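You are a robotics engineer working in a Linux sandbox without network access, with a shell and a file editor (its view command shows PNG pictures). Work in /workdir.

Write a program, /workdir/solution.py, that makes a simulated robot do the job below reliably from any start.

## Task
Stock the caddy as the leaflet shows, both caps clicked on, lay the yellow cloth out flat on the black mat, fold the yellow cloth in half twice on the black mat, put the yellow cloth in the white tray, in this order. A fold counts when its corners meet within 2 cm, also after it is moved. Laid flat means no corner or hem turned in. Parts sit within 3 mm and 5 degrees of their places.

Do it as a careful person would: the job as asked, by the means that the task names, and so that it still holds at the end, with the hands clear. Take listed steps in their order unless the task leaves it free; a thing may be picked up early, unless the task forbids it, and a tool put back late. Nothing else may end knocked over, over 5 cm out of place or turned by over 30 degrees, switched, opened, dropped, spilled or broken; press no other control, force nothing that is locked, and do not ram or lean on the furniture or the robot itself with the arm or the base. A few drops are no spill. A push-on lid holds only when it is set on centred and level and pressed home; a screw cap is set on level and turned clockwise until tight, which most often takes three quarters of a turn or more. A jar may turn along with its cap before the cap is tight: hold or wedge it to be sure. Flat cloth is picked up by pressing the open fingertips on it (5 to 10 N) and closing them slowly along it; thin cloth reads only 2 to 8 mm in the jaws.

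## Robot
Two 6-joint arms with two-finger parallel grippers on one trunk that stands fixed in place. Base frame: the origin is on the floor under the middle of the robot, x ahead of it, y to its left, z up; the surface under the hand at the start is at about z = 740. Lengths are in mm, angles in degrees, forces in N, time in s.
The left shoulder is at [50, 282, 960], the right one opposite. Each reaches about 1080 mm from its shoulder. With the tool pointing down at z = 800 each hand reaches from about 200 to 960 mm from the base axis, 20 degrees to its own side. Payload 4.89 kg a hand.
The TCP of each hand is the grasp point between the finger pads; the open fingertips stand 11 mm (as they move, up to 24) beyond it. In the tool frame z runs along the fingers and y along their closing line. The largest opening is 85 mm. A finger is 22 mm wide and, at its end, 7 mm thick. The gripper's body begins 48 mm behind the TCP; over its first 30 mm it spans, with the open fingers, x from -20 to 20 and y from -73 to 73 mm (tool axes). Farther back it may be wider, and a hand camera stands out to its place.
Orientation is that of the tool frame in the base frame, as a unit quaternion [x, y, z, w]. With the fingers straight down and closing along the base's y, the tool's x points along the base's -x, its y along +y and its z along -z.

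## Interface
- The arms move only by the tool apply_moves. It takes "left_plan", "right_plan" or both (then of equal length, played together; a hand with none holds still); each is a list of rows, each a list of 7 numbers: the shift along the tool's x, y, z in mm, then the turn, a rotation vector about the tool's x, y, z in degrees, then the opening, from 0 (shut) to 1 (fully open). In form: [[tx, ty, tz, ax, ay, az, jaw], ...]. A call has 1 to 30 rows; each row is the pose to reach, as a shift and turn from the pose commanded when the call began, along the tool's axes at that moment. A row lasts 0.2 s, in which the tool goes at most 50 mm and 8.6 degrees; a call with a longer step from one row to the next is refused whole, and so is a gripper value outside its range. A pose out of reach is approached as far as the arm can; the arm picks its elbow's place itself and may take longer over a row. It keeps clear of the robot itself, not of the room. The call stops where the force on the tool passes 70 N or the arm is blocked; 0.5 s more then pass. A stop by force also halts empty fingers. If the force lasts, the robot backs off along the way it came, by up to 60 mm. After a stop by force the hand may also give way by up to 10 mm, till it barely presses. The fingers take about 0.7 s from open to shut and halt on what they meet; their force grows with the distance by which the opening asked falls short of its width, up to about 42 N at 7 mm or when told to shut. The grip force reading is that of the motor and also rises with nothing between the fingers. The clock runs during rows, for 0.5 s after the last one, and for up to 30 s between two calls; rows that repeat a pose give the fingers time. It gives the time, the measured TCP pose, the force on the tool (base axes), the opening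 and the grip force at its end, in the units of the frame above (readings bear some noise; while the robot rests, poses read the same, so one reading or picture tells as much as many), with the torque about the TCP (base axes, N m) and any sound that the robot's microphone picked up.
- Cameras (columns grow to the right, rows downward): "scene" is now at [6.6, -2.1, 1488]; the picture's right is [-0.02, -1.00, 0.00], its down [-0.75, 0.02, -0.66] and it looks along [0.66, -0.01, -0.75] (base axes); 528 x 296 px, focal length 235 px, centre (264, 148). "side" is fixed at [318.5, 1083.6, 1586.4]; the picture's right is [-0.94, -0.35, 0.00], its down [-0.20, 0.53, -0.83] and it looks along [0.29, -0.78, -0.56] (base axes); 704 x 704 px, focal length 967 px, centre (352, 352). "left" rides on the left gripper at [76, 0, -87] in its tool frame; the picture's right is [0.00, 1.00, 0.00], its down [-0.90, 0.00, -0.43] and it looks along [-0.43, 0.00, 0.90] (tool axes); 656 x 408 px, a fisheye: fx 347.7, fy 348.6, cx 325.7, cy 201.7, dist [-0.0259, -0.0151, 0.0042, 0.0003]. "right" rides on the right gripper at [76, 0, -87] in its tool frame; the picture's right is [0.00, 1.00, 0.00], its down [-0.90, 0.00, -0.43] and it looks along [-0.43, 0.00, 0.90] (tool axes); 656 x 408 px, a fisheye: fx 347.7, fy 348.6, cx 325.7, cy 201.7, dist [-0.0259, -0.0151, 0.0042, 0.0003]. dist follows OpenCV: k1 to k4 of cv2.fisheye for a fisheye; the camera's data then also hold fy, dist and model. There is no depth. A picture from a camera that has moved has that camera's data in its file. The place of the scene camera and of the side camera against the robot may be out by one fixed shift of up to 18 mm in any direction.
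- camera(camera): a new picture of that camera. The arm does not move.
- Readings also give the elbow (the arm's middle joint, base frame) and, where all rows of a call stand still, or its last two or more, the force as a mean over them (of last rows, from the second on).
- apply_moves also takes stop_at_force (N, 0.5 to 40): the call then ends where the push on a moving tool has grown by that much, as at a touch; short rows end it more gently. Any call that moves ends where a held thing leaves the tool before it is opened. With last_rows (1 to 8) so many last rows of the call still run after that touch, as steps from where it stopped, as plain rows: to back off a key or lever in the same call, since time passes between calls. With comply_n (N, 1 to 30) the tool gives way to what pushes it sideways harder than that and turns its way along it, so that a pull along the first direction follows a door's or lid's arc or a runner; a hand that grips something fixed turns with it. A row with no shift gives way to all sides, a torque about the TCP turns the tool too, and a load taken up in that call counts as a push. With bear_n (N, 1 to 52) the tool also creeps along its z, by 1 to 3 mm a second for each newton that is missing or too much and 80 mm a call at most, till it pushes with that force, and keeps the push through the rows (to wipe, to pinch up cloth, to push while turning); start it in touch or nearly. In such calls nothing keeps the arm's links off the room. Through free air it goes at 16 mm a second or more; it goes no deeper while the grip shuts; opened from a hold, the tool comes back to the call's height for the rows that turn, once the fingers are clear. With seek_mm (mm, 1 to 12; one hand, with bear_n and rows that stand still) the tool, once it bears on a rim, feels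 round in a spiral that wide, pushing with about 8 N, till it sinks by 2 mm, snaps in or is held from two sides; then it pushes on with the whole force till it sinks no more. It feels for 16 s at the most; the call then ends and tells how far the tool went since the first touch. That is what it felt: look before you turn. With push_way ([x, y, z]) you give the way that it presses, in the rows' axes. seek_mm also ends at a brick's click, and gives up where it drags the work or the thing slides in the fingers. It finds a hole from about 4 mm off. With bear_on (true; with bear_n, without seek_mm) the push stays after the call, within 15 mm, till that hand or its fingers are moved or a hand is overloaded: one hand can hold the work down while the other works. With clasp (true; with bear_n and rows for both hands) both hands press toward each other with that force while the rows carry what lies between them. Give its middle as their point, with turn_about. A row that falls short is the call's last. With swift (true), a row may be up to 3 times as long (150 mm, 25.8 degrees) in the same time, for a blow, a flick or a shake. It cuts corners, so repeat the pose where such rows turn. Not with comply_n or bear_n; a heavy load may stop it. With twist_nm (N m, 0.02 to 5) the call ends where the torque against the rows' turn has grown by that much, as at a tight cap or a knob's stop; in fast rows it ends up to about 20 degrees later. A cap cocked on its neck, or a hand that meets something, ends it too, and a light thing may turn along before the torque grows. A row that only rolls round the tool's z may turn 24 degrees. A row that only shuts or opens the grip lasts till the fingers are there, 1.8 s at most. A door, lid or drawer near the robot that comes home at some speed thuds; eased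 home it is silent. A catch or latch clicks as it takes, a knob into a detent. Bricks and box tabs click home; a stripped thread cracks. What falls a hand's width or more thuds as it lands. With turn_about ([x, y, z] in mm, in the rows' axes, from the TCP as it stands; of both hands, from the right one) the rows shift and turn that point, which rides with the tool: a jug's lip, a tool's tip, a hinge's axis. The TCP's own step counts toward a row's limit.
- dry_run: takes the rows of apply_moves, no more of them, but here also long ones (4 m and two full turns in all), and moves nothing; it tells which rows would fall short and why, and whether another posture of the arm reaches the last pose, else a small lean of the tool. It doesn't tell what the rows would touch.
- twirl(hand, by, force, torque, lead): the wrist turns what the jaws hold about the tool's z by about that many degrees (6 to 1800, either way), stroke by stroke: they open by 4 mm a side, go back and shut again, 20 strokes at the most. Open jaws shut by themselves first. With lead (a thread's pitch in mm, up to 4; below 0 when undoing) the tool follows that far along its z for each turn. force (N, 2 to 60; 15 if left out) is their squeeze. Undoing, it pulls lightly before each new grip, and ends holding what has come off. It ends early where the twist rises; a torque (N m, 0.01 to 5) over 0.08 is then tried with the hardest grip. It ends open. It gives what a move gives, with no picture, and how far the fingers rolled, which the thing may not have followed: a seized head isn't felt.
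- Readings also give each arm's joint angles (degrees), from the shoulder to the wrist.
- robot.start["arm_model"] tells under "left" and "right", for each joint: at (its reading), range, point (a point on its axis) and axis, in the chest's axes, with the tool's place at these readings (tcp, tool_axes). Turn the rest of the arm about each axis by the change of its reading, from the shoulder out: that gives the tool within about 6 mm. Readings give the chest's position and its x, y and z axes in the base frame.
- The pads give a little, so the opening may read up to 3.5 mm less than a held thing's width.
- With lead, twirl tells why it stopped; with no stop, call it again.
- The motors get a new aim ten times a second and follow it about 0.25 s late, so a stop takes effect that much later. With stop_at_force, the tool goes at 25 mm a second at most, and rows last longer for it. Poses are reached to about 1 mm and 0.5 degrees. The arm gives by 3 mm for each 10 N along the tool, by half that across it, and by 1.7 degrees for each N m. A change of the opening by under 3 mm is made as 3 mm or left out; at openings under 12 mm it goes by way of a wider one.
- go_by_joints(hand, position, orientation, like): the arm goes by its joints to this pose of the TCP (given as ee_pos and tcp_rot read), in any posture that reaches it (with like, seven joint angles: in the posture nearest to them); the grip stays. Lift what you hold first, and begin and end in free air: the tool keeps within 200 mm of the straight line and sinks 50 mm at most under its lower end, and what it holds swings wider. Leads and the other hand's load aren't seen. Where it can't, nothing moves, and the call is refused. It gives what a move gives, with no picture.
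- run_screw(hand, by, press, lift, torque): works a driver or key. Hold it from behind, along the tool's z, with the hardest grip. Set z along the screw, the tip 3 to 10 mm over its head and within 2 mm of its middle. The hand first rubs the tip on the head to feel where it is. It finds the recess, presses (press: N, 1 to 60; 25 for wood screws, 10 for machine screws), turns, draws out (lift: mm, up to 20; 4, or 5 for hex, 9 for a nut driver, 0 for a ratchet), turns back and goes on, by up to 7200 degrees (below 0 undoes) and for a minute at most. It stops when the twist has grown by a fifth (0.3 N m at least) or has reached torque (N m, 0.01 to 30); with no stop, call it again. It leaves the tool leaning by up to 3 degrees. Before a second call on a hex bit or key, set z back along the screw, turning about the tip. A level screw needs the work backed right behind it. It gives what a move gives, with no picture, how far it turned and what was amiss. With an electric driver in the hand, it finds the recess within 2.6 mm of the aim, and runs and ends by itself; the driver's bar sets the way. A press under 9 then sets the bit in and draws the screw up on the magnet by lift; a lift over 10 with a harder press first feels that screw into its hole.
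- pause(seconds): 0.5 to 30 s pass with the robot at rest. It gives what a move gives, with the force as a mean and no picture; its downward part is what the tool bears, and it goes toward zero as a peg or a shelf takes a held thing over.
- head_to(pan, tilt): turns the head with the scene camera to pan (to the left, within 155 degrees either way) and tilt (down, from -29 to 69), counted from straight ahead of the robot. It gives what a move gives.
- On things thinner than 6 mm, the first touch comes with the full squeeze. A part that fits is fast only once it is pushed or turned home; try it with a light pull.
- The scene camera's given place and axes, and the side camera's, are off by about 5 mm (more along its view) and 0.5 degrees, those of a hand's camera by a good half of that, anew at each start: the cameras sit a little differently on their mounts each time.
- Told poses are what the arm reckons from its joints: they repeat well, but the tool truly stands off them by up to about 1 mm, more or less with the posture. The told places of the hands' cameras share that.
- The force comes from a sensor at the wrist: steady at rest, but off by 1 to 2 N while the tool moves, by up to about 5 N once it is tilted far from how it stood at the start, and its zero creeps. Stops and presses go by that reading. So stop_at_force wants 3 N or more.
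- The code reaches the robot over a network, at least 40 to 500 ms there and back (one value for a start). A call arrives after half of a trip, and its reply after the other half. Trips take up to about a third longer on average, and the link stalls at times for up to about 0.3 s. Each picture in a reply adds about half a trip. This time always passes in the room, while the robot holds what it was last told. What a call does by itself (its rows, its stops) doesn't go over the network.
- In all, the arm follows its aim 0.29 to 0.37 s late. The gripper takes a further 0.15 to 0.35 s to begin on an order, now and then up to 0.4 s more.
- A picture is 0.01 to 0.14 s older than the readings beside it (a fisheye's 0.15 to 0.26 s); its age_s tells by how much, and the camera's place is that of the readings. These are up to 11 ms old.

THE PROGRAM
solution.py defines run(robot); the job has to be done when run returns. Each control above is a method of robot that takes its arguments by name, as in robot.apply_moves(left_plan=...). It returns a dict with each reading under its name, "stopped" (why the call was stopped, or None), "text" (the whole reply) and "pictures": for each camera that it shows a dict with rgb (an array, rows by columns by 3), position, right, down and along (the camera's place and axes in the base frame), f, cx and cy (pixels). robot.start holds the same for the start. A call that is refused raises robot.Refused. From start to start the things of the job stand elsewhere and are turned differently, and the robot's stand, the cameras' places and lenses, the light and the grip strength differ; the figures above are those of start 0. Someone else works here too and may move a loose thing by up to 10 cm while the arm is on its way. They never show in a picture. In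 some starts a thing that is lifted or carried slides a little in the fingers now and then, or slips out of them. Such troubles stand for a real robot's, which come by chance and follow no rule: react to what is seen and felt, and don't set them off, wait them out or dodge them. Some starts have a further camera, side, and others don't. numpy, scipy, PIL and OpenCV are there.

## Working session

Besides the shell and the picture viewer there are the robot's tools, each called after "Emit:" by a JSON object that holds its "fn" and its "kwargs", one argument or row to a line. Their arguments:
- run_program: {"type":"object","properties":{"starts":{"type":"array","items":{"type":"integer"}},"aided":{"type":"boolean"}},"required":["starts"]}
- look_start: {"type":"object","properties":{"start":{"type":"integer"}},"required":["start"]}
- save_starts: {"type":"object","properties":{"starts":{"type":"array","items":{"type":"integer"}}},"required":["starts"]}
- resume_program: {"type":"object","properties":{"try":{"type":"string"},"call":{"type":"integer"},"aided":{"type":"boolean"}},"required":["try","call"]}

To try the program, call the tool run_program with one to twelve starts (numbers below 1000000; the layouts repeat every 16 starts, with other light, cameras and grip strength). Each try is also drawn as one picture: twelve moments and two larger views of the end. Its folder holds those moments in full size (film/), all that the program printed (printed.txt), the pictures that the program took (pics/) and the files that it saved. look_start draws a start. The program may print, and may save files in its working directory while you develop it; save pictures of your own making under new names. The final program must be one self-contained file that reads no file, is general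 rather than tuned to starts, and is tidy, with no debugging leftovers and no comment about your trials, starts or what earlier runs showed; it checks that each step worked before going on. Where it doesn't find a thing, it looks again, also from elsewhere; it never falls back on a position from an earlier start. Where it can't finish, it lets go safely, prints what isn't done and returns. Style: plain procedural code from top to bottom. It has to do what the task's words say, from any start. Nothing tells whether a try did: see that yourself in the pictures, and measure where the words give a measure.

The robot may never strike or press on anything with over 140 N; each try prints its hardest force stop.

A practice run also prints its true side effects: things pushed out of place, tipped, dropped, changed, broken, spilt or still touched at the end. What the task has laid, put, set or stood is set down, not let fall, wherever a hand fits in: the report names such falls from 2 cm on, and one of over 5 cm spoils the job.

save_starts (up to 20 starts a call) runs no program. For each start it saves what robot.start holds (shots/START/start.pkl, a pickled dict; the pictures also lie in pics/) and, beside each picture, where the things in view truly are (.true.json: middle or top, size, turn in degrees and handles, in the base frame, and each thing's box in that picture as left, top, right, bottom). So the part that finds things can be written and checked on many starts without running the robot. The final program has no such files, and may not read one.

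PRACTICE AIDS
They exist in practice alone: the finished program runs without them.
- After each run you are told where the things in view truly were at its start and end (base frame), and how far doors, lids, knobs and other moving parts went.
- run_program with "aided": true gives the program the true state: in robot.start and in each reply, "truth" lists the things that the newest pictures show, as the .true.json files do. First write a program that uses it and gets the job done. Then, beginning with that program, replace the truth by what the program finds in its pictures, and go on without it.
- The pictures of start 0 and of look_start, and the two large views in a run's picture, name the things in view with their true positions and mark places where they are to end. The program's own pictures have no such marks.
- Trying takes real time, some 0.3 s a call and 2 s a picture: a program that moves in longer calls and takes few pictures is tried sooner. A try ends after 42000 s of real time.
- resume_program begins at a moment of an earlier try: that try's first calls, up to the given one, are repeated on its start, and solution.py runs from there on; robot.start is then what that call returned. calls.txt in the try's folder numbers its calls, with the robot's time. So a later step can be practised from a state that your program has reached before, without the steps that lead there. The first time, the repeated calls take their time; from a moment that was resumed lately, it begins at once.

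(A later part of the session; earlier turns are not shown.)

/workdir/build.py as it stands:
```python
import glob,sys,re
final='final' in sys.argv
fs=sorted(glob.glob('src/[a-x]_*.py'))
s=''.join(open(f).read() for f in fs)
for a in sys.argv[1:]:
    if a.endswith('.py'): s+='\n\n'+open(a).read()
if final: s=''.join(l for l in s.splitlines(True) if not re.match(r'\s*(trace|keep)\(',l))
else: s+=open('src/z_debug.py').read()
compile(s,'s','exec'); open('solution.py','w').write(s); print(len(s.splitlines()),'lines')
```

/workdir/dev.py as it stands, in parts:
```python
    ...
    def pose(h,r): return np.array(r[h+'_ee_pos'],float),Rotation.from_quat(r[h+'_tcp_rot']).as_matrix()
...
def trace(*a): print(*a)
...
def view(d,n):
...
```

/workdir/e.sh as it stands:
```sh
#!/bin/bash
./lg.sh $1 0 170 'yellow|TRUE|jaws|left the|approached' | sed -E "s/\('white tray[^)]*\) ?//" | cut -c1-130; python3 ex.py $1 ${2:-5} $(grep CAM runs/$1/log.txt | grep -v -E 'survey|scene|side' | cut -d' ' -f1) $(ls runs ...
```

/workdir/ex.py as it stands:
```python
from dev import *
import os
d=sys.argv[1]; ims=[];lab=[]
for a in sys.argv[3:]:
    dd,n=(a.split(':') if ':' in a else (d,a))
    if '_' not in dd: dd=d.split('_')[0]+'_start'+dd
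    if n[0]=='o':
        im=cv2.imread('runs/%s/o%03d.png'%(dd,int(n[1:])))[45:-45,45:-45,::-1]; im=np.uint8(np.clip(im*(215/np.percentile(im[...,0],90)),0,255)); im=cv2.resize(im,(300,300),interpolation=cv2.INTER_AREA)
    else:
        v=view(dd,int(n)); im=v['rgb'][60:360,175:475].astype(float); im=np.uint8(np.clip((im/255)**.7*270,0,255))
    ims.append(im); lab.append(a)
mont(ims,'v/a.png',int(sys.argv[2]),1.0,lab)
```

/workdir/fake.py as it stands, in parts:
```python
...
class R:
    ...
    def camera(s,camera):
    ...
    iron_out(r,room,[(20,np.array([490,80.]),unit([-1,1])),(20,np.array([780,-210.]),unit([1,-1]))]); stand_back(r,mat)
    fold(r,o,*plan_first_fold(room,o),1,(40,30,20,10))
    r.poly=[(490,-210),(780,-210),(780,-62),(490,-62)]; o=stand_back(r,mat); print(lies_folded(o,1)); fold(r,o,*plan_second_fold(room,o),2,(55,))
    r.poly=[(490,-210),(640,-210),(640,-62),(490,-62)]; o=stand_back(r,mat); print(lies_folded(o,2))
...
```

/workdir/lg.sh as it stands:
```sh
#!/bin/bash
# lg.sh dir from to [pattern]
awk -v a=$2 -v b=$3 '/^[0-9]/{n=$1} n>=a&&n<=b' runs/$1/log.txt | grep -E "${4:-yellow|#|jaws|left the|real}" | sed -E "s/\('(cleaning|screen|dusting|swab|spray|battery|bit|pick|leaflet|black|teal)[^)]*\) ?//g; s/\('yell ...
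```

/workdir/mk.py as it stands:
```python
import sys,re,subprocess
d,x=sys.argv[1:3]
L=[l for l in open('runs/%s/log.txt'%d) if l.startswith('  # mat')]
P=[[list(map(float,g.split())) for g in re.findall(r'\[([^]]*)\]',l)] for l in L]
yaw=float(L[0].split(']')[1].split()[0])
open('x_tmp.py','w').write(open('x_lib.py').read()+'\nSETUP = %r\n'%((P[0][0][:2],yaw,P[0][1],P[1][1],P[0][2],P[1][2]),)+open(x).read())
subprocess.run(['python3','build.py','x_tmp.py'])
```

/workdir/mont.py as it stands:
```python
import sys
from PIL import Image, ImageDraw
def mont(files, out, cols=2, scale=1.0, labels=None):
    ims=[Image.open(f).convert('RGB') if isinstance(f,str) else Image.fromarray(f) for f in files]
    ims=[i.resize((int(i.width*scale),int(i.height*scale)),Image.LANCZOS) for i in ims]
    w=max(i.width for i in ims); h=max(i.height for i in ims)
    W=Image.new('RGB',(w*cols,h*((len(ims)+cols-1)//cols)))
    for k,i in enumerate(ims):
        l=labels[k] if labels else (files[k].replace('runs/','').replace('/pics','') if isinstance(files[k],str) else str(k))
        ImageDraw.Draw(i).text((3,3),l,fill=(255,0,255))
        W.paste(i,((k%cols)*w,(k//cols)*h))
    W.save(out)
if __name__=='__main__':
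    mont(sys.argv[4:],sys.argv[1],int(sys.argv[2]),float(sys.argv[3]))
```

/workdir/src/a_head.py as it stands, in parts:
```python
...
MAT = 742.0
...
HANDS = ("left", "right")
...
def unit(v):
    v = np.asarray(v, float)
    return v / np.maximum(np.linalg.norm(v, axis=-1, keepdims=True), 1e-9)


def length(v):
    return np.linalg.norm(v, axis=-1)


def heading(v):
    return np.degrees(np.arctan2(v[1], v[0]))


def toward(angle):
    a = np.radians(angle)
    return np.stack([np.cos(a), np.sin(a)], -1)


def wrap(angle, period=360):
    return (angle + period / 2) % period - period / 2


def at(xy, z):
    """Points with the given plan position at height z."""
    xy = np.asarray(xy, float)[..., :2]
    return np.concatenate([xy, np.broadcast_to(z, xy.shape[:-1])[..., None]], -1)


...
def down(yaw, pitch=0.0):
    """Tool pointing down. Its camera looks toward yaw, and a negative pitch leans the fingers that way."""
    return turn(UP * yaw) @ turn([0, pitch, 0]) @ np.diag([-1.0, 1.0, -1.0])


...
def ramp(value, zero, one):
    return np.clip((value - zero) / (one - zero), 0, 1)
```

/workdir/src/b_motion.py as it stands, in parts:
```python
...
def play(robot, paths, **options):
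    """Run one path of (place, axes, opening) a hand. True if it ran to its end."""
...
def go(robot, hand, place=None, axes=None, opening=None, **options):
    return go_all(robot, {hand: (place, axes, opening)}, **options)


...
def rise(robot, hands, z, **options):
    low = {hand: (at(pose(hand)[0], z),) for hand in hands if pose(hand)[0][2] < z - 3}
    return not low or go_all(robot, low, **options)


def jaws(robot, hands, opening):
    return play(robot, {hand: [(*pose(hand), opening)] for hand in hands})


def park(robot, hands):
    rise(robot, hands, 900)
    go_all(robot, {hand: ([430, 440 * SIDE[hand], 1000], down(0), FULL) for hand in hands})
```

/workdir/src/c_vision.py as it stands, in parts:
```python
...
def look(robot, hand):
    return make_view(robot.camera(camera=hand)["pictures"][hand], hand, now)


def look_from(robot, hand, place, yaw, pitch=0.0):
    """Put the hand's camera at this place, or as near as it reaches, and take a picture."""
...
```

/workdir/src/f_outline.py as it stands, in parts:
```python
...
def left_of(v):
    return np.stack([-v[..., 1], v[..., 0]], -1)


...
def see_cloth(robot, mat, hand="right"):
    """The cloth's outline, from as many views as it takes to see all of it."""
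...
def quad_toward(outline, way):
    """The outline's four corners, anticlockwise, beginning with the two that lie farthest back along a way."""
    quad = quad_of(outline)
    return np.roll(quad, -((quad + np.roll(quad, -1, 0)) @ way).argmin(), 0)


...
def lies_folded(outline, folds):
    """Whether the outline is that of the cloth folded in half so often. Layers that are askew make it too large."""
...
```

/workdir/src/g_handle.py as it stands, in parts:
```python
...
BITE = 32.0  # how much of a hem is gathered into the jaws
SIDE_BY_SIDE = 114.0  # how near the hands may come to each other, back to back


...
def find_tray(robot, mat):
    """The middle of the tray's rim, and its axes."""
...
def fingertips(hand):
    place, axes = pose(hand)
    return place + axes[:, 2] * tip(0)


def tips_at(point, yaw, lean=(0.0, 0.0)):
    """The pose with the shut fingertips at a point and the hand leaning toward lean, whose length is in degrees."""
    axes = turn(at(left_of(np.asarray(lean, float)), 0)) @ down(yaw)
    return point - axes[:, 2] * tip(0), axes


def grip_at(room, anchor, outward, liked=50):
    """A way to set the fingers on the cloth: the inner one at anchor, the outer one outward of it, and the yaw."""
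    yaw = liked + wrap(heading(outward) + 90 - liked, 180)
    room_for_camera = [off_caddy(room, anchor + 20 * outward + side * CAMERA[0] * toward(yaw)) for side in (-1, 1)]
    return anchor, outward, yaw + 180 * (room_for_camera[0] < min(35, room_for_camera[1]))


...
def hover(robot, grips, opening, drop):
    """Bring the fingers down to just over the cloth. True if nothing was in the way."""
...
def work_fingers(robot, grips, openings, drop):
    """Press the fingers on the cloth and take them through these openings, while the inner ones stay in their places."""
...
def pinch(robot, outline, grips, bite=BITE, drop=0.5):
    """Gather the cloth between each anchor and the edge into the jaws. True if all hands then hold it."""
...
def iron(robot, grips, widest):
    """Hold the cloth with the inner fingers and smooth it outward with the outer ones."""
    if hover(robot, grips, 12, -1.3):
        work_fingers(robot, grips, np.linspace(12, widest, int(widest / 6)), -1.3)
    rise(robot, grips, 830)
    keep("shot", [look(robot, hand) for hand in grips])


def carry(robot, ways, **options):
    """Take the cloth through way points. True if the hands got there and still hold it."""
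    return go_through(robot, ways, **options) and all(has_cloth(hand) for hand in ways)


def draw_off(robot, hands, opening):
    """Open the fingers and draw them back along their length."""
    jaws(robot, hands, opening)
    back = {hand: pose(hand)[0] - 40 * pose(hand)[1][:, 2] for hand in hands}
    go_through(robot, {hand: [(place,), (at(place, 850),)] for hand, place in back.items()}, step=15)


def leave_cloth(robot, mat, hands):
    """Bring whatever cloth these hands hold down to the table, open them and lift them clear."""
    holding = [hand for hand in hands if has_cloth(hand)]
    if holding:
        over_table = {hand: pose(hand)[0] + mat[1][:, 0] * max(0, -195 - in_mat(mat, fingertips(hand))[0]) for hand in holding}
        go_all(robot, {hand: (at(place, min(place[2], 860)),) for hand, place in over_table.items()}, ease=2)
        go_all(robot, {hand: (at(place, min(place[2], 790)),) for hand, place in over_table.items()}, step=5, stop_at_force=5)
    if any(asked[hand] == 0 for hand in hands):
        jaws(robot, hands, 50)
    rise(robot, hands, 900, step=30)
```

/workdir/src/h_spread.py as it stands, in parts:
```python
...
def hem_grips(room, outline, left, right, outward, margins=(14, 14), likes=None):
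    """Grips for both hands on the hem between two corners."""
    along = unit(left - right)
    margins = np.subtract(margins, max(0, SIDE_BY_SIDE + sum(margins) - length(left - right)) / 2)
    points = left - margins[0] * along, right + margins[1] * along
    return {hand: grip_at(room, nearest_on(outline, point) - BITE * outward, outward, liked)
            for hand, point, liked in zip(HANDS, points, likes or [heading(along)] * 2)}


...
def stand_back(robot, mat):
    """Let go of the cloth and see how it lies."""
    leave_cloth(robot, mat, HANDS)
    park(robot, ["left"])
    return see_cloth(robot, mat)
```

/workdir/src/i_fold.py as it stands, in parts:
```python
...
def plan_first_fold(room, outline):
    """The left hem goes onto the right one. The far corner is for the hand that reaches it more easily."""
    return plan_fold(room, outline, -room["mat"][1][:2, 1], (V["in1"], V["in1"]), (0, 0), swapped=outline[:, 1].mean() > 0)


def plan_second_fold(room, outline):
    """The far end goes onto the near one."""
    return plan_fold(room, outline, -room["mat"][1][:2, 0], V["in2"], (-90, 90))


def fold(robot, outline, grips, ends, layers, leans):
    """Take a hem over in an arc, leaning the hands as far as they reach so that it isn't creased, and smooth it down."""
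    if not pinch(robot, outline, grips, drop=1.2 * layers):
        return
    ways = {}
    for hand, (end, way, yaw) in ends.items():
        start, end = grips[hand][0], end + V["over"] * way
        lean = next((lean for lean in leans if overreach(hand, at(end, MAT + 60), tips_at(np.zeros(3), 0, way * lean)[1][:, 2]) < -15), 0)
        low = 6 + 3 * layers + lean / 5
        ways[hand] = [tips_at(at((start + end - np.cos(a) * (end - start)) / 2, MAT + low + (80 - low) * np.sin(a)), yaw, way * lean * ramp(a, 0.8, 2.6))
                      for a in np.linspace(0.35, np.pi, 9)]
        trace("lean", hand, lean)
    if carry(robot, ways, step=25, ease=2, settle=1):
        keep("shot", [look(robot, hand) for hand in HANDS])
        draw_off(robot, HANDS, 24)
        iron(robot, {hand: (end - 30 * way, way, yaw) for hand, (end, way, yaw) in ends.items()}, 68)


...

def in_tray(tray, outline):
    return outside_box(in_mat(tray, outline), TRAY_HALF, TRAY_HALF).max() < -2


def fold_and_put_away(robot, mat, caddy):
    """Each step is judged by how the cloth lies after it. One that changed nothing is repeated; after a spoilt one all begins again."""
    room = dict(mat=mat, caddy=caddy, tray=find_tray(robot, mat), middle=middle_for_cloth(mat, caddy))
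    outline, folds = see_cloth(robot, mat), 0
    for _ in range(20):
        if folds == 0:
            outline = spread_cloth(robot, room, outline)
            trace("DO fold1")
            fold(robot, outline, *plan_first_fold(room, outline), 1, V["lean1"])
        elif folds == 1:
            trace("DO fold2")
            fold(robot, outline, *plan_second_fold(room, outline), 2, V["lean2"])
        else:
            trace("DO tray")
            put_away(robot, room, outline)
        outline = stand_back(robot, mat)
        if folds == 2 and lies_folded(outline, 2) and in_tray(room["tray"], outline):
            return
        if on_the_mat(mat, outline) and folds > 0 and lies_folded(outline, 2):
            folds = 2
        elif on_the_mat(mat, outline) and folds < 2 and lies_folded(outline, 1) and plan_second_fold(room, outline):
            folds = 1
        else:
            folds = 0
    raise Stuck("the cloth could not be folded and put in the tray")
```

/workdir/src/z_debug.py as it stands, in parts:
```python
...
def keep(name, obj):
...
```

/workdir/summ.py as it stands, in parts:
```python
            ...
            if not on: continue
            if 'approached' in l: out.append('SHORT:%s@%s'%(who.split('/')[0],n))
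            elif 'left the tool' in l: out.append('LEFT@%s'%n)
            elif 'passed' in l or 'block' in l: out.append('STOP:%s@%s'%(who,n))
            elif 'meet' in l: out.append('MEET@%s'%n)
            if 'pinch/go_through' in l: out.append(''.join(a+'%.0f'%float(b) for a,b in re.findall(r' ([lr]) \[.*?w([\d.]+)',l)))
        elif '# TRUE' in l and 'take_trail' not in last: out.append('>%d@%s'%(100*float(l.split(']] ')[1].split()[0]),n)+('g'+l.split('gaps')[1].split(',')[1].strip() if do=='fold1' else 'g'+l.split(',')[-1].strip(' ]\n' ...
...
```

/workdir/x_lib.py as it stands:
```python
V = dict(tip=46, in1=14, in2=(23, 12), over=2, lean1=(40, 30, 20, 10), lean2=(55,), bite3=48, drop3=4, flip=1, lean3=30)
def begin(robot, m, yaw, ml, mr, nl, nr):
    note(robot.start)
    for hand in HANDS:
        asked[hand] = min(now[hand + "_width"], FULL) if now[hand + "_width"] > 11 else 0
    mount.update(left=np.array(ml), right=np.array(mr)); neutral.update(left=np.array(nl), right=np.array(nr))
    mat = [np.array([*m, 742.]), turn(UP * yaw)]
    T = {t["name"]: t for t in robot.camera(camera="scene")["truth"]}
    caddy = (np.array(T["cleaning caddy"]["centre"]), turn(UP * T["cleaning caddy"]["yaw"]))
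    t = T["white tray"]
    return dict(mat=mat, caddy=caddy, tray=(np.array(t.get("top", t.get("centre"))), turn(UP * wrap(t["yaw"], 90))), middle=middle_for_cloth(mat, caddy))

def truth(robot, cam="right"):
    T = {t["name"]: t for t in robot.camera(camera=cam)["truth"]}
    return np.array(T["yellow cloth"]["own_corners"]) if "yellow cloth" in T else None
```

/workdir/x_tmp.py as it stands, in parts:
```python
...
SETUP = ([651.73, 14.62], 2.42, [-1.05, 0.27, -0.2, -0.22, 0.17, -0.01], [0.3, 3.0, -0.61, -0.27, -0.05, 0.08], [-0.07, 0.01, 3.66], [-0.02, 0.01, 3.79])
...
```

Emit:
{"fn": "resume_program", "kwargs": {
  "try": "036_start138",
  "call": 163,
  "aided": true
}}

```text
start 138: the program ran to its end; ended at 333 s after 34 calls; force stops 0; side effects: none; picture: runs/038_start138/film.png
truly, at the start (base frame, mm): cleaning caddy middle [627.0, 406.0, 756.0], turned -164.0 degrees; screen spray middle [761.0, 353.0, 792.0], turned 1.0 degrees; dusting brush middle [484.0, 330.0, 787.0], turned -70.0 degrees; swab tube middle [700.0, 296.0, 773.0], turned 176.0 degrees; spray cap middle [567.0, 301.0, 754.0], turned 152.0 degrees; swab tube top middle [476.0, 413.0, 750.0], turned 157.0 degrees; yellow cloth middle [932.0, -305.0, 765.0], its own corners [[919.0, -321.0, 742.0], [1030.0, -302.0, 742.0], [907.0, -366.0, 741.0], [839.0, -339.0, 741.0]], 19% lying open; black mat top [652.0, 14.0, 742.0], turned -88.0 degrees; white tray top [597.0, -354.0, 744.0], turned -88.0 degrees; white tray middle [597.0, -354.0, 752.0], turned -88.0 degrees; bit packet middle [675.0, -531.0, 748.0], turned -2.0 degrees; pick tin middle [770.0, -527.0, 748.0], turned -88.0 degrees; battery packet middle [555.0, -536.0, 748.0], turned 5.0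 degrees; leaflet middle [1001.0, 31.0, 873.0], turned -86.0 degrees
truly, at the end (base frame, mm): cleaning caddy middle [627.0, 406.0, 756.0], turned -164.0 degrees; screen spray middle [761.0, 353.0, 792.0], turned 1.0 degrees; dusting brush middle [484.0, 330.0, 787.0], turned -70.0 degrees; swab tube middle [700.0, 296.0, 773.0], turned 176.0 degrees; spray cap middle [567.0, 301.0, 754.0], turned 152.0 degrees; swab tube top middle [476.0, 413.0, 750.0], turned 157.0 degrees; yellow cloth middle [596.0, -371.0, 758.0], its own corners [[648.0, -311.0, 753.0], [565.0, -439.0, 745.0], [668.0, -280.0, 745.0], [647.0, -280.0, 756.0]], 25% lying open; black mat top [652.0, 14.0, 742.0], turned -88.0 degrees; white tray top [597.0, -354.0, 744.0], turned -88.0 degrees; leaflet middle [1001.0, 31.0, 873.0], turned -86.0 degrees
truly, parts that move: teal kit box inner wall turns from 90 (shut) to 0 (open) degrees: -0 at the start, -0 to -0 on the way, -0 at the end; teal kit box wall top turns from 90 (shut) to 0 (open) degrees: -0 at the start, -0 to -0 on the way, -0 at the end; teal kit box right front ear turns from 90 (shut) to 0 (open) degrees: -0 at the start, -0 to -0 on the way, -0 at the end; teal kit box front wall turns from 90 (shut) to 0 (open) degrees: -0 at the start, -0 to -0 on the way, -0 at the end
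```

```bash
cd /workdir; d=$(ls runs | tail -1); ./e.sh $d 6
```

```text
1 CAM scene begin [[522,-181,744],[523,-179,743],[521,-186,755],[514,-177,746]],0.27,759.0) 
  # TRUE [[522,-181,744],[523,-179,743],[521,-186,755],[514,-177,746]] 0.27 759.00 gaps [2,9,10,12,14,15]
14 CAM right put_away/pinch [[547,-151,756],[536,-164,751],[552,-159,782],[539,-146,761]],0.25,782.0)
17 CAM right put_away [[637,-313,765],[566,-440,746],[653,-309,787],[631,-305,770]],0.23,794.0)
18 put_away/jaws 1 t311 3s r [643,-303,784] F[0,0,0] w36.4 g0  
19 CAM right put_away [[643,-312,755],[566,-440,745],[661,-297,779],[636,-300,769]],0.24,794.0)
20 draw_off/jaws 1 t312 1s r [643,-303,784] F[0,0,0] w36.4 g0  
22 CAM right put_away [[643,-311,754],[566,-440,745],[669,-282,747],[641,-290,758]],0.24,794.0)
28 CAM right put_away/iron [[648,-311,753],[565,-439,745],[668,-280,745],[647,-280,756]],0.25,793.0)
  # TRUE [[648,-311,753],[565,-439,745],[668,-280,745],[647,-280,756]] 0.25 793.00 gaps [24,31,38,153,179,189]
```

View /workdir/v/a.png

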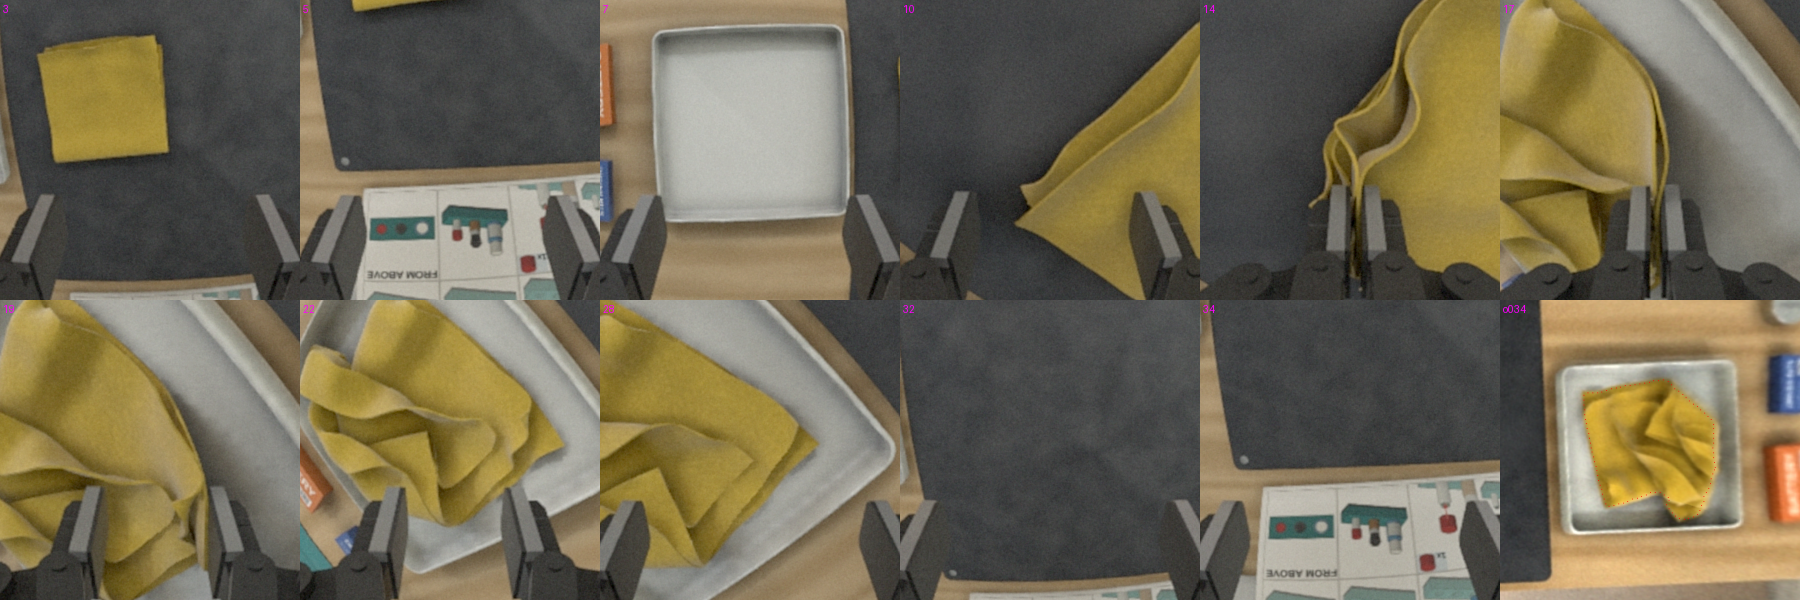

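```bash
cd /workdir && cat >> x_lib.py <<'E'

def peek(robot, what, hand="left"):
    T = {t["name"]: t for t in robot.camera(camera=hand)["truth"]}
    if "yellow cloth" in T:
        c = np.array(T["yellow cloth"]["own_corners"]); trace("REL", what, (c - [*c[1, :2], 743]).astype(int).tolist())
E
cat > x_e1.py <<'E'
def run(robot):
    room = begin(robot, *SETUP); mat = room["mat"]
    outline = see_cloth(robot, mat)
    tray = room["tray"]
    quad = quad_toward(outline, -room["mat"][1][:2, 0])
    outward = left_of(unit(quad[0] - quad[1]))
    anchor, _, yaw = grip = grip_at(room, quad[:2].mean(0) - 40 * outward, outward, 90)
    hover(robot, {"right": grip}, 50, 3)
    look_from(robot, "left", np.array([600, 170, 820.]), -90, -45)
    peek(robot, "before")
    pinch(robot, outline, {"right": grip}, 40, 3)
    peek(robot, "pinched")
    middle, goal = quad.mean(0), tray[0][:2]
    way = toward(heading(goal - middle) + wrap(heading(tray[1][:, 0]) - heading(goal - middle), 90))
    swing_by = wrap(heading(way) - heading(outward))
    path = []
    for share in np.linspace(0, 1, 4):
        ahead = toward(heading(outward) + share * swing_by)
        path.append(tips_at(at(middle + (length(anchor - middle) + 10 + 30 * share) * ahead, MAT + 20), yaw + share * swing_by, 50 * ahead))
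    carry(robot, {"right": path[:1]}, step=20, ease=2); peek(robot, "leant")
    rise(robot, ["left"], 900)
    go(robot, "left", [400, 0, 900], down(0, -45))
    carry(robot, {"right": path[1:]}, step=20, ease=2)
    look_from(robot, "left", np.array([340, -230, 820.]), 0, -45); peek(robot, "turned")
    for far, z in ((-135, 40), (-90, 40), (-50, 40), (-20, 38), (10, 34), (38, 28)):
        carry(robot, {"right": [tips_at(at(goal + far * way, MAT + z), yaw + swing_by, (50 if far < 0 else 40) * way)]}, step=20, ease=2); peek(robot, far)
    draw_off(robot, ["right"], 30); peek(robot, "off")
E
cat > pk.py <<'E'
from dev import *
d=sys.argv[1]; L=open('runs/%s/log.txt'%d).read().splitlines(); ims=[];lab=[]
for i,l in enumerate(L):
    if '# REL' in l:
        n=int(L[i-1].split()[0]); print(n,l[8:].replace(', ',',')); im=view(d,n)['rgb'][int(sys.argv[3]):int(sys.argv[4]),100:556].astype(float)
        ims.append(np.uint8(np.clip((im/255)**.7*270,0,255))); lab.append(l.split()[2])
    elif 'approached' in l or 'meet' in l or 'left the' in l or 'pinch/go_through' in l: print(l[:150])
mont(ims,'v/a.png',int(sys.argv[2]),1.0,lab)
E
python3 mk.py 026_start138 x_e1.py
```

```text
1662 lines
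```

Emit:
{"fn": "resume_program", "kwargs": {
  "try": "036_start138",
  "call": 163,
  "aided": true
}}

```text
start 138: the program ran to its end; ended at 336 s after 42 calls; force stops 0; side effects: none; picture: runs/039_start138/film.png
truly, at the start (base frame, mm): cleaning caddy middle [627.0, 406.0, 756.0], turned -164.0 degrees; screen spray middle [761.0, 353.0, 792.0], turned 1.0 degrees; dusting brush middle [484.0, 330.0, 787.0], turned -70.0 degrees; swab tube middle [700.0, 296.0, 773.0], turned 176.0 degrees; spray cap middle [567.0, 301.0, 754.0], turned 152.0 degrees; swab tube top middle [476.0, 413.0, 750.0], turned 157.0 degrees; yellow cloth middle [932.0, -305.0, 765.0], its own corners [[919.0, -321.0, 742.0], [1030.0, -302.0, 742.0], [907.0, -366.0, 741.0], [839.0, -339.0, 741.0]], 19% lying open; black mat top [652.0, 14.0, 742.0], turned -88.0 degrees; white tray top [597.0, -354.0, 744.0], turned -88.0 degrees; white tray middle [597.0, -354.0, 752.0], turned -88.0 degrees; bit packet middle [675.0, -531.0, 748.0], turned -2.0 degrees; pick tin middle [770.0, -527.0, 748.0], turned -88.0 degrees; battery packet middle [555.0, -536.0, 748.0], turned 5.0 degrees; leaflet middle [1001.0, 31.0, 873.0], turned -86.0 degrees
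truly, at the end (base frame, mm): cleaning caddy middle [627.0, 406.0, 756.0], turned -164.0 degrees; screen spray middle [761.0, 353.0, 792.0], turned 1.0 degrees; dusting brush middle [484.0, 330.0, 787.0], turned -70.0 degrees; swab tube middle [700.0, 296.0, 773.0], turned 176.0 degrees; spray cap middle [567.0, 301.0, 754.0], turned 152.0 degrees; swab tube top middle [476.0, 413.0, 750.0], turned 157.0 degrees; yellow cloth middle [592.0, -346.0, 749.0], its own corners [[514.0, -285.0, 749.0], [516.0, -284.0, 748.0], [509.0, -300.0, 756.0], [523.0, -280.0, 754.0]], 26% lying open; black mat top [652.0, 14.0, 742.0], turned -88.0 degrees; white tray top [597.0, -354.0, 744.0], turned -88.0 degrees; white tray middle [597.0, -354.0, 752.0], turned -88.0 degrees; battery packet middle [555.0, -536.0, 748.0], turned 5.0 degrees; bit packet middle [675.0, -531.0, 748.0], turned -2.0 degrees; pick tin middle [770.0, -527.0, 748.0], turned -88.0 degrees; teal kit box inner wall middle [655.0, -656.0, 741.0], turned to -0.0 degrees (shut 90.0, open 0.0); teal kit box wall top middle [656.0, -684.0, 741.0], turned to -0.0 degrees (shut 90.0, open 0.0); teal kit box front wall middle [657.0, -714.0, 741.0], turned to -0.0 degrees (shut 90.0, open 0.0)
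truly, parts that move: teal kit box inner wall turns from 90 (shut) to 0 (open) degrees: -0 at the start, -0 to -0 on the way, -0 at the end; teal kit box wall top turns from 90 (shut) to 0 (open) degrees: -0 at the start, -0 to -0 on the way, -0 at the end; teal kit box front wall turns from 90 (shut) to 0 (open) degrees: -0 at the start, -0 to -0 on the way, -0 at the end
```

```bash
cd /workdir; d=$(ls runs | tail -1); python3 pk.py $d 4 70 290
```

```text
10 before [[-1,-2,1],[0,0,0],[-2,-7,12],[-9,2,3]]
17 pinch/go_through 3 t307 11s r [620.3, -102.9, 778.7] F[0, 1, 1] w3.2 g41  
19 pinched [[-1,-2,1],[0,0,0],[3,-8,9],[-10,1,6]]
21 leant [[-1,-3,3],[0,0,1],[12,-9,11],[-6,1,9]]
27 turned [[-2,1,2],[0,0,0],[-5,-9,9],[1,10,8]]
29 -135 [[-2,1,3],[0,0,1],[-4,-13,12],[6,7,8]]
31 -90 [[-2,0,4],[0,0,2],[-5,-14,11],[6,6,8]]
33 -50 [[-2,0,3],[0,0,1],[-6,-12,10],[7,7,7]]
35 -20 [[-2,-1,9],[0,0,7],[-8,-13,33],[6,6,13]]
37 10 [[-2,-2,9],[0,0,8],[-7,-18,16],[8,2,17]]
39 38 [[-1,-1,6],[0,0,5],[-6,-17,14],[8,4,12]]
42 off [[-2,-1,6],[0,0,5],[-7,-16,13],[7,4,11]]
```

View /workdir/v/a.png

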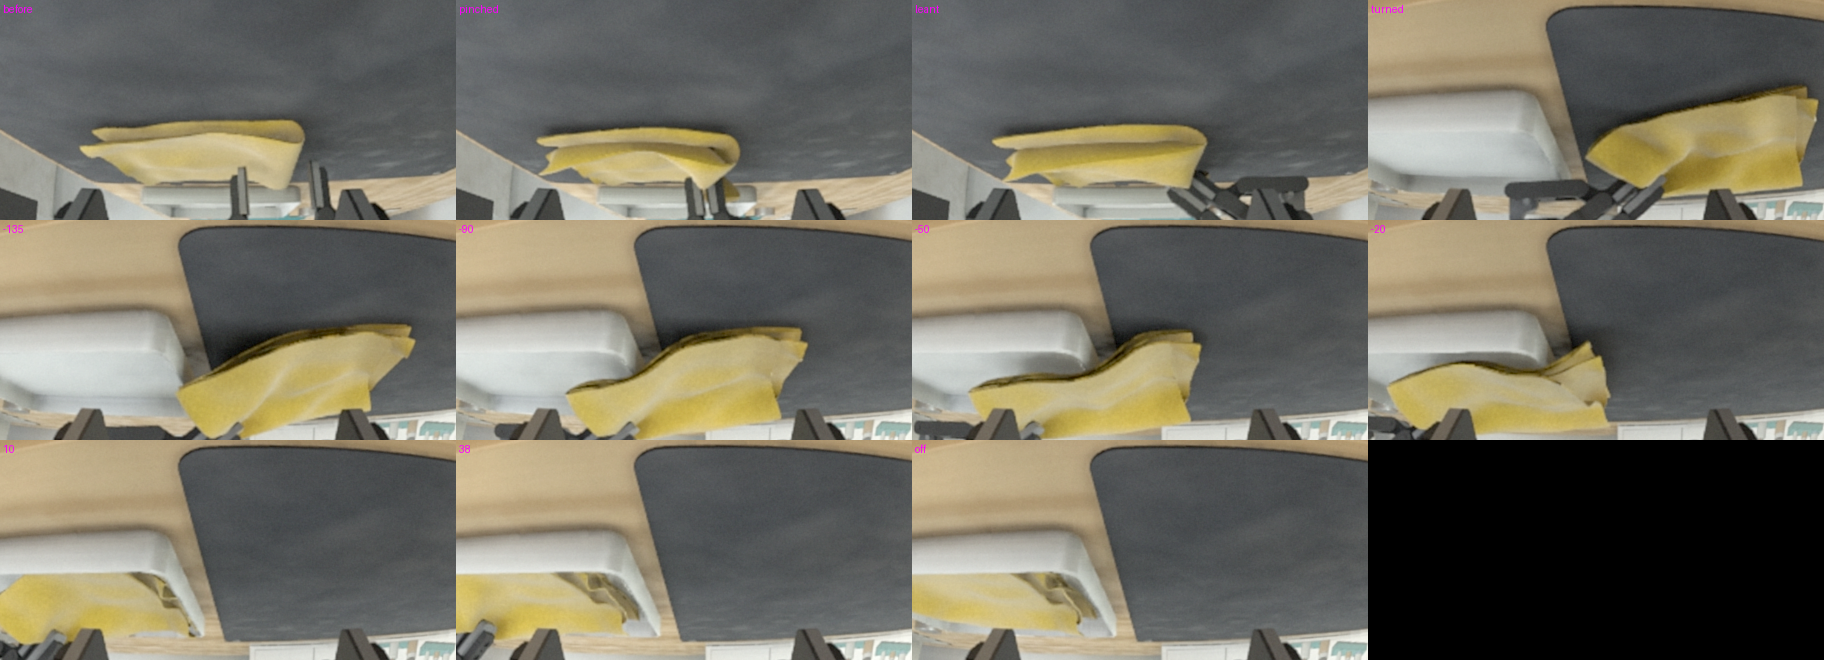

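```bash
cd /workdir && sed -i 's/trace("REL", what, (c/trace("REL", what, c[1, :2].astype(int).tolist(), (c/' x_lib.py && cat >> x_lib.py <<'E'

def nudge(robot, hand, place, by, force=5, opening=0):
    way = unit(by)
    grip = (np.array(place, float), left_of(way), wrap(heading(way), 180))
    hover(robot, {hand: grip}, opening, 0)
    play(robot, {hand: [(*pose(hand), opening)] * 9}, bear_n=force)
    p, a = pose(hand)
    play(robot, {hand: [(p + at(by, 0) * s, a, opening) for s in (.2, .4, .6, .8, 1, 1)]}, bear_n=force)
    rise(robot, [hand], 830, step=15)
E
cat > x_e1.py <<'E'
def run(robot):
    room = begin(robot, *SETUP); mat = room["mat"]
    outline = see_cloth(robot, mat)
    tray = room["tray"]
    quad = quad_toward(outline, -room["mat"][1][:2, 0])
    outward = left_of(unit(quad[0] - quad[1]))
    anchor, _, yaw = grip = grip_at(room, quad[:2].mean(0) - 40 * outward, outward, 90)
    pinch(robot, outline, {"right": grip}, 40, 3)
    peek(robot, "pinched", "right")
    middle, goal = quad.mean(0), tray[0][:2]
    way = toward(heading(goal - middle) + wrap(heading(tray[1][:, 0]) - heading(goal - middle), 90))
    swing_by = wrap(heading(way) - heading(outward))
    path = []
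    for share in np.linspace(0, 1, 4):
        ahead = toward(heading(outward) + share * swing_by)
        path.append(tips_at(at(middle + (length(anchor - middle) + 30 * share) * ahead, MAT + 12), yaw + share * swing_by))
    carry(robot, {"right": path}, step=20, ease=2)
    peek(robot, "turned", "right")
    for far, z in ((-135, 32), (-20, 32), (38, 28), (38, 10)):
        carry(robot, {"right": [tips_at(at(goal + far * way, MAT + z), yaw + swing_by)]}, step=20, ease=2); peek(robot, far, "right")
    work_fingers(robot, {"right": (goal + 38 * way, way, yaw + swing_by)}, [0, 20, 30, 40, 50, 50], 0); rise(robot, ["right"], 830, step=15); peek(robot, "off", "right")
    corner = goal - 75 * (way + left_of(way)); inward = unit(goal - corner)
    for by in (-12 * way, 8 * left_of(way), 10 * way):
        nudge(robot, "right", corner + 55 * inward, by); peek(robot, "nudge%d,%d" % tuple(by.round()), "right")
E
python3 mk.py 026_start138 x_e1.py
```

```text
1668 lines
```

Emit:
{"fn": "resume_program", "kwargs": {
  "try": "036_start138",
  "call": 163,
  "aided": true
}}

```text
start 138: the program ran to its end; ended at 352 s after 46 calls; force stops 0; side effects: none; picture: runs/040_start138/film.png
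truly, at the start (base frame, mm): cleaning caddy middle [627.0, 406.0, 756.0], turned -164.0 degrees; screen spray middle [761.0, 353.0, 792.0], turned 1.0 degrees; dusting brush middle [484.0, 330.0, 787.0], turned -70.0 degrees; swab tube middle [700.0, 296.0, 773.0], turned 176.0 degrees; spray cap middle [567.0, 301.0, 754.0], turned 152.0 degrees; swab tube top middle [476.0, 413.0, 750.0], turned 157.0 degrees; yellow cloth middle [932.0, -305.0, 765.0], its own corners [[919.0, -321.0, 742.0], [1030.0, -302.0, 742.0], [907.0, -366.0, 741.0], [839.0, -339.0, 741.0]], 19% lying open; black mat top [652.0, 14.0, 742.0], turned -88.0 degrees; white tray top [597.0, -354.0, 744.0], turned -88.0 degrees; white tray middle [597.0, -354.0, 752.0], turned -88.0 degrees; bit packet middle [675.0, -531.0, 748.0], turned -2.0 degrees; pick tin middle [770.0, -527.0, 748.0], turned -88.0 degrees; battery packet middle [555.0, -536.0, 748.0], turned 5.0 degrees; leaflet middle [1001.0, 31.0, 873.0], turned -86.0 degrees
truly, at the end (base frame, mm): cleaning caddy middle [627.0, 406.0, 756.0], turned -164.0 degrees; screen spray middle [761.0, 353.0, 792.0], turned 1.0 degrees; dusting brush middle [484.0, 330.0, 787.0], turned -70.0 degrees; swab tube middle [700.0, 296.0, 773.0], turned 176.0 degrees; spray cap middle [567.0, 301.0, 754.0], turned 152.0 degrees; swab tube top middle [476.0, 413.0, 750.0], turned 157.0 degrees; yellow cloth middle [606.0, -346.0, 745.0], its own corners [[531.0, -281.0, 744.0], [533.0, -283.0, 742.0], [529.0, -290.0, 751.0], [538.0, -279.0, 747.0]], 25% lying open; black mat top [652.0, 14.0, 742.0], turned -88.0 degrees; white tray top [601.0, -520.0, 744.0], turned -88.0 degrees; white tray middle [601.0, -520.0, 752.0], turned -88.0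 degrees; pick tin middle [770.0, -527.0, 748.0], turned -88.0 degrees; battery packet middle [556.0, -648.0, 748.0], turned 2.0 degrees; bit packet middle [678.0, -636.0, 748.0], turned 2.0 degrees; teal kit box inner wall middle [655.0, -695.0, 741.0], turned to -0.0 degrees (shut 90.0, open 0.0); teal kit box wall top middle [657.0, -724.0, 741.0], turned to -0.0 degrees (shut 90.0, open 0.0); teal kit box right front ear middle [532.0, -762.0, 741.0], turned to 0.0 degrees (shut 90.0, open 0.0)
truly, parts that move: teal kit box inner wall turns from 90 (shut) to 0 (open) degrees: -0 at the start, -0 to -0 on the way, -0 at the end; teal kit box wall top turns from 90 (shut) to 0 (open) degrees: -0 at the start, -0 to -0 on the way, -0 at the end; teal kit box front wall turns from 90 (shut) to 0 (open) degrees: -0 at the start, -0 to -0 on the way, 0 at the end; teal kit box right front ear turns from 90 (shut) to 0 (open) degrees: 0 at the start, 0 to 0 on the way, 0 at the end
```

```bash
cd /workdir; d=$(ls runs | tail -1); python3 pk.py $d 4 70 290
```

```text
11 pinch/go_through 3 t298 12s r [620.1, -102.2, 778.6] F[0, 1, 1] w3.2 g41  
13 pinched [524,-187] [[-1,-3,1],[0,0,0],[1,-6,10],[-9,0,6]]
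15 turned [502,-79] [[-3,1,2],[0,0,0],[-3,-2,9],[2,10,6]]
17 -135 [513,-121] [[-2,2,3],[0,0,1],[-1,-6,9],[5,6,6]]
19 -20 [524,-231] [[-3,2,3],[0,0,1],[-2,-7,9],[5,4,7]]
21 38 [526,-289] [[-3,2,1],[0,0,-1],[-2,-7,7],[5,5,4]]
23 38 [526,-289] [[-3,2,1],[0,0,-1],[-2,-6,7],[5,5,4]]
27 off [526,-287] [[-3,1,0],[0,0,-2],[-4,-8,7],[5,4,4]]
34 nudge0,12 [526,-275] [[-2,2,1],[0,0,-1],[-4,-7,7],[5,4,4]]
40 nudge8,0 [534,-274] [[-2,1,1],[0,0,-1],[-4,-7,7],[5,4,4]]
46 nudge0,-10 [533,-283] [[-2,2,1],[0,0,-1],[-4,-7,8],[5,4,4]]
```

View /workdir/v/a.png

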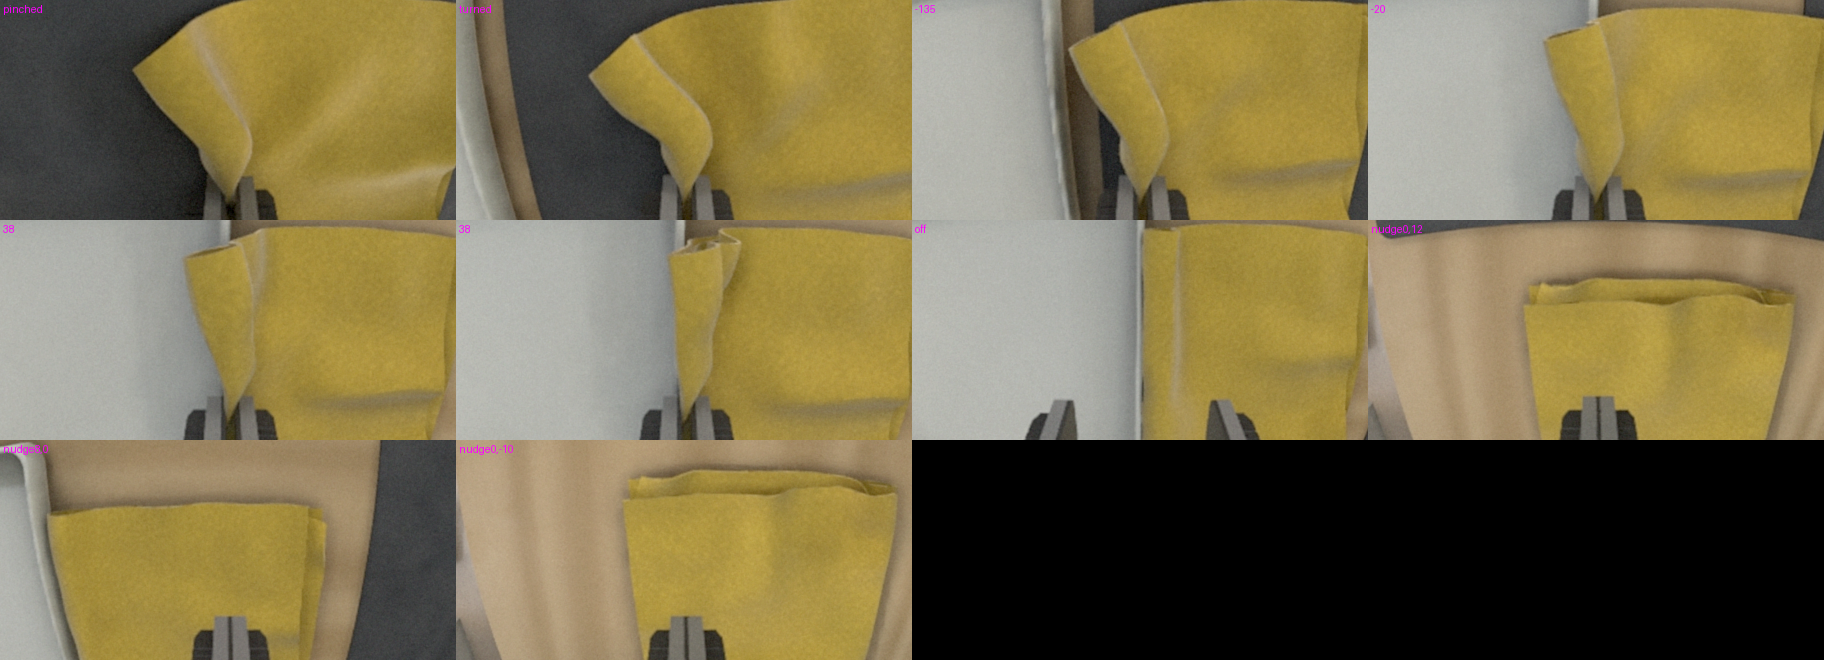

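```bash
cd /workdir && python3 - <<'E'
p='src/h_spread.py'; s=open(p).read()
s=s.replace('''    margins = np.subtract(margins, max(0, SIDE_BY_SIDE + sum(margins) - length(left - right)) / 2)
''','')
open(p,'w').write(s)
p='src/g_handle.py'; s=open(p).read()
s=s.replace('''SIDE_BY_SIDE = 114.0  # how near the hands may come to each other, back to back
''','')
a=s.index('def draw_off'); b=s.index('def leave_cloth'); s=s[:a]+s[b:]
open(p,'w').write(s)
p='src/i_fold.py'; s=open(p).read()
a=s.index('def fold('); b=s.index('def in_tray')
s=s[:a]+'''def turn_over(robot, grips, ends, over, splay=0.0):
    """Take the held hem over in an arc and let it go. The hands lean apart by splay. True if all went well."""
    ways, middle = {}, np.mean([grip[0] for grip in grips.values()], 0)
    for hand, (end, way, yaw) in ends.items():
        start, end = grips[hand][0], end + over * way
        ways[hand] = [tips_at(at((start + end - np.cos(a) * (end - start)) / 2, MAT + V["low"] + (80 - V["low"]) * np.sin(a)), yaw,
                              V["lean"] * way * ramp(a, 0.8, 2.6) + splay * unit(start - middle)) for a in np.linspace(0.35, np.pi, 9)]
    if not carry(robot, ways, step=25, ease=2, settle=1):
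        return False
    keep("shot", [look(robot, hand) for hand in HANDS])
    jaws(robot, HANDS, 45)
    rise(robot, HANDS, 830, step=15)
    keep("shot", [look(robot, hand) for hand in HANDS])
    return True


def behind(end):
    anchor, way, yaw = end
    return anchor - 30 * way, way, yaw


def first_fold(robot, outline, grips, ends):
    if pinch(robot, outline, grips, drop=1.2) and turn_over(robot, grips, ends, V["over1"]):
        iron(robot, {hand: behind(end) for hand, end in ends.items()}, 68)


def second_fold(robot, outline, grips, ends):
    """The hands work so close together here that the left one takes hold first and leans out of the way."""
    park(robot, ["right"])
    if not pinch(robot, outline, {"left": grips["left"]}, drop=2.4):
        return
    go(robot, "left", *tips_at(fingertips("left"), grips["left"][2], 22 * unit(grips["left"][0] - grips["right"][0])))
    if pinch(robot, outline, {"right": grips["right"]}, drop=2.4) and turn_over(robot, grips, ends, V["over2"], 11):
        park(robot, ["left"])
        for anchor, way, _ in ends.values():
            iron(robot, {"right": behind((anchor, way, ends["right"][2]))}, 68)


def put_away(robot, room, outline):
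    """Take the folded cloth by its last crease, turn it toward the tray and draw it over the rim."""
    tray = room["tray"] = find_tray(robot, room["mat"])
    quad = quad_toward(outline, -room["mat"][1][:2, 0])
    outward = left_of(unit(quad[0] - quad[1]))
    anchor, _, yaw = grip = grip_at(room, quad[:2].mean(0) - V["bite3"] * outward, outward, 90)
    if not pinch(robot, outline, {"right": grip}, V["bite3"], 3):
        return
    middle, goal = quad.mean(0), tray[0][:2]
    way = toward(heading(goal - middle) + wrap(heading(tray[1][:, 0]) - heading(goal - middle), 90))
    swing_by, ahead = wrap(heading(way) - heading(outward)), length(anchor - middle)
    path = [tips_at(at(middle + (ahead + 30 * share) * toward(heading(outward) + share * swing_by), MAT + 12), yaw + share * swing_by)
            for share in np.linspace(0, 1, 4)]
    path += [tips_at(at(goal + far * way, MAT + z), yaw + swing_by) for far, z in ((-160, V["high"]), (-50, V["high"]), (ahead + 8, 14))]
    if carry(robot, {"right": path}, step=20, ease=3):
        keep("shot", look(robot, "right"))
        work_fingers(robot, {"right": (goal + (ahead + 8) * way, way, yaw + swing_by)}, [0, 20, 30, 40, 40], -1.3)
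        rise(robot, ["right"], 830, step=15)
        keep("shot", look(robot, "right"))


'''+s[b:]
s=s.replace('fold(robot, outline, *plan_first_fold(room, outline), 1, V["lean1"])','first_fold(robot, outline, *plan_first_fold(room, outline))').replace('fold(robot, outline, *plan_second_fold(room, outline), 2, V["lean2"])','second_fold(robot, outline, *plan_second_fold(room, outline))')
open(p,'w').write(s)
L=open('x_lib.py').read().split('\n'); L[0]='V = dict(tip=46, in1=36, in2=(32, 36), over1=2, over2=5, low=11, lean=15, bite3=40, high=52)'; open('x_lib.py','w').write('\n'.join(L))
open('x_e1.py','w').write('''def run(robot):
    room = begin(robot, *SETUP); mat = room["mat"]
    o = see_cloth(robot, mat)
    first_fold(robot, o, *plan_first_fold(room, o))
    o = stand_back(robot, mat); lies_folded(o, 1)
    second_fold(robot, o, *plan_second_fold(room, o))
    o = stand_back(robot, mat); lies_folded(o, 2)
    put_away(robot, room, o)
    o = stand_back(robot, mat); lies_folded(o, 2)
''')
s=open('fake.py').read().replace("fold(r,o,*plan_first_fold(room,o),1,(40,30,20,10))","first_fold(r,o,*plan_first_fold(room,o))").replace("fold(r,o,*plan_second_fold(room,o),2,(55,))","second_fold(r,o,*plan_second_fold(room,o))"); open('fake.py','w').write(s)
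E
python3 fake.py && python3 mk.py 026_start138 x_e1.py
```

```text
True
True True
True
True
True
31
1662 lines
```

Emit:
{"fn": "resume_program", "kwargs": {
  "try": "029_start138",
  "call": 103,
  "aided": true
}}

```text
start 138: the program ran to its end; ended at 349 s after 99 calls; force stops 0; side effects: none; picture: runs/041_start138/film.png
truly, at the start (base frame, mm): cleaning caddy middle [627.0, 406.0, 756.0], turned -164.0 degrees; screen spray middle [761.0, 353.0, 792.0], turned 1.0 degrees; dusting brush middle [484.0, 330.0, 787.0], turned -70.0 degrees; swab tube middle [700.0, 296.0, 773.0], turned 176.0 degrees; spray cap middle [567.0, 301.0, 754.0], turned 152.0 degrees; swab tube top middle [476.0, 413.0, 750.0], turned 157.0 degrees; yellow cloth middle [932.0, -305.0, 765.0], its own corners [[919.0, -321.0, 742.0], [1030.0, -302.0, 742.0], [907.0, -366.0, 741.0], [839.0, -339.0, 741.0]], 19% lying open; black mat top [652.0, 14.0, 742.0], turned -88.0 degrees; white tray top [597.0, -354.0, 744.0], turned -88.0 degrees; white tray middle [597.0, -354.0, 752.0], turned -88.0 degrees; bit packet middle [675.0, -531.0, 748.0], turned -2.0 degrees; pick tin middle [770.0, -527.0, 748.0], turned -88.0 degrees; battery packet middle [555.0, -536.0, 748.0], turned 5.0 degrees; leaflet middle [1001.0, 31.0, 873.0], turned -86.0 degrees
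truly, at the end (base frame, mm): cleaning caddy middle [627.0, 406.0, 756.0], turned -164.0 degrees; screen spray middle [761.0, 353.0, 792.0], turned 1.0 degrees; dusting brush middle [484.0, 330.0, 787.0], turned -70.0 degrees; swab tube middle [700.0, 296.0, 773.0], turned 176.0 degrees; spray cap middle [567.0, 301.0, 754.0], turned 152.0 degrees; swab tube top middle [476.0, 413.0, 750.0], turned 157.0 degrees; yellow cloth middle [599.0, -348.0, 750.0], its own corners [[521.0, -287.0, 745.0], [528.0, -286.0, 745.0], [524.0, -297.0, 762.0], [531.0, -277.0, 763.0]], 25% lying open; black mat top [652.0, 14.0, 742.0], turned -88.0 degrees; white tray top [597.0, -354.0, 744.0], turned -88.0 degrees; leaflet middle [1001.0, 31.0, 873.0], turned -86.0 degrees
truly, parts that move: teal kit box right front ear turns from 90 (shut) to 0 (open) degrees: -0 at the start, -0 to -0 on the way, -0 at the end; teal kit box inner wall turns from 90 (shut) to 0 (open) degrees: -0 at the start, -0 to -0 on the way, -0 at the end; teal kit box wall top turns from 90 (shut) to 0 (open) degrees: -0 at the start, -0 to -0 on the way, -0 at the end; teal kit box front wall turns from 90 (shut) to 0 (open) degrees: -0 at the start, -0 to -0 on the way, -0 at the end
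```

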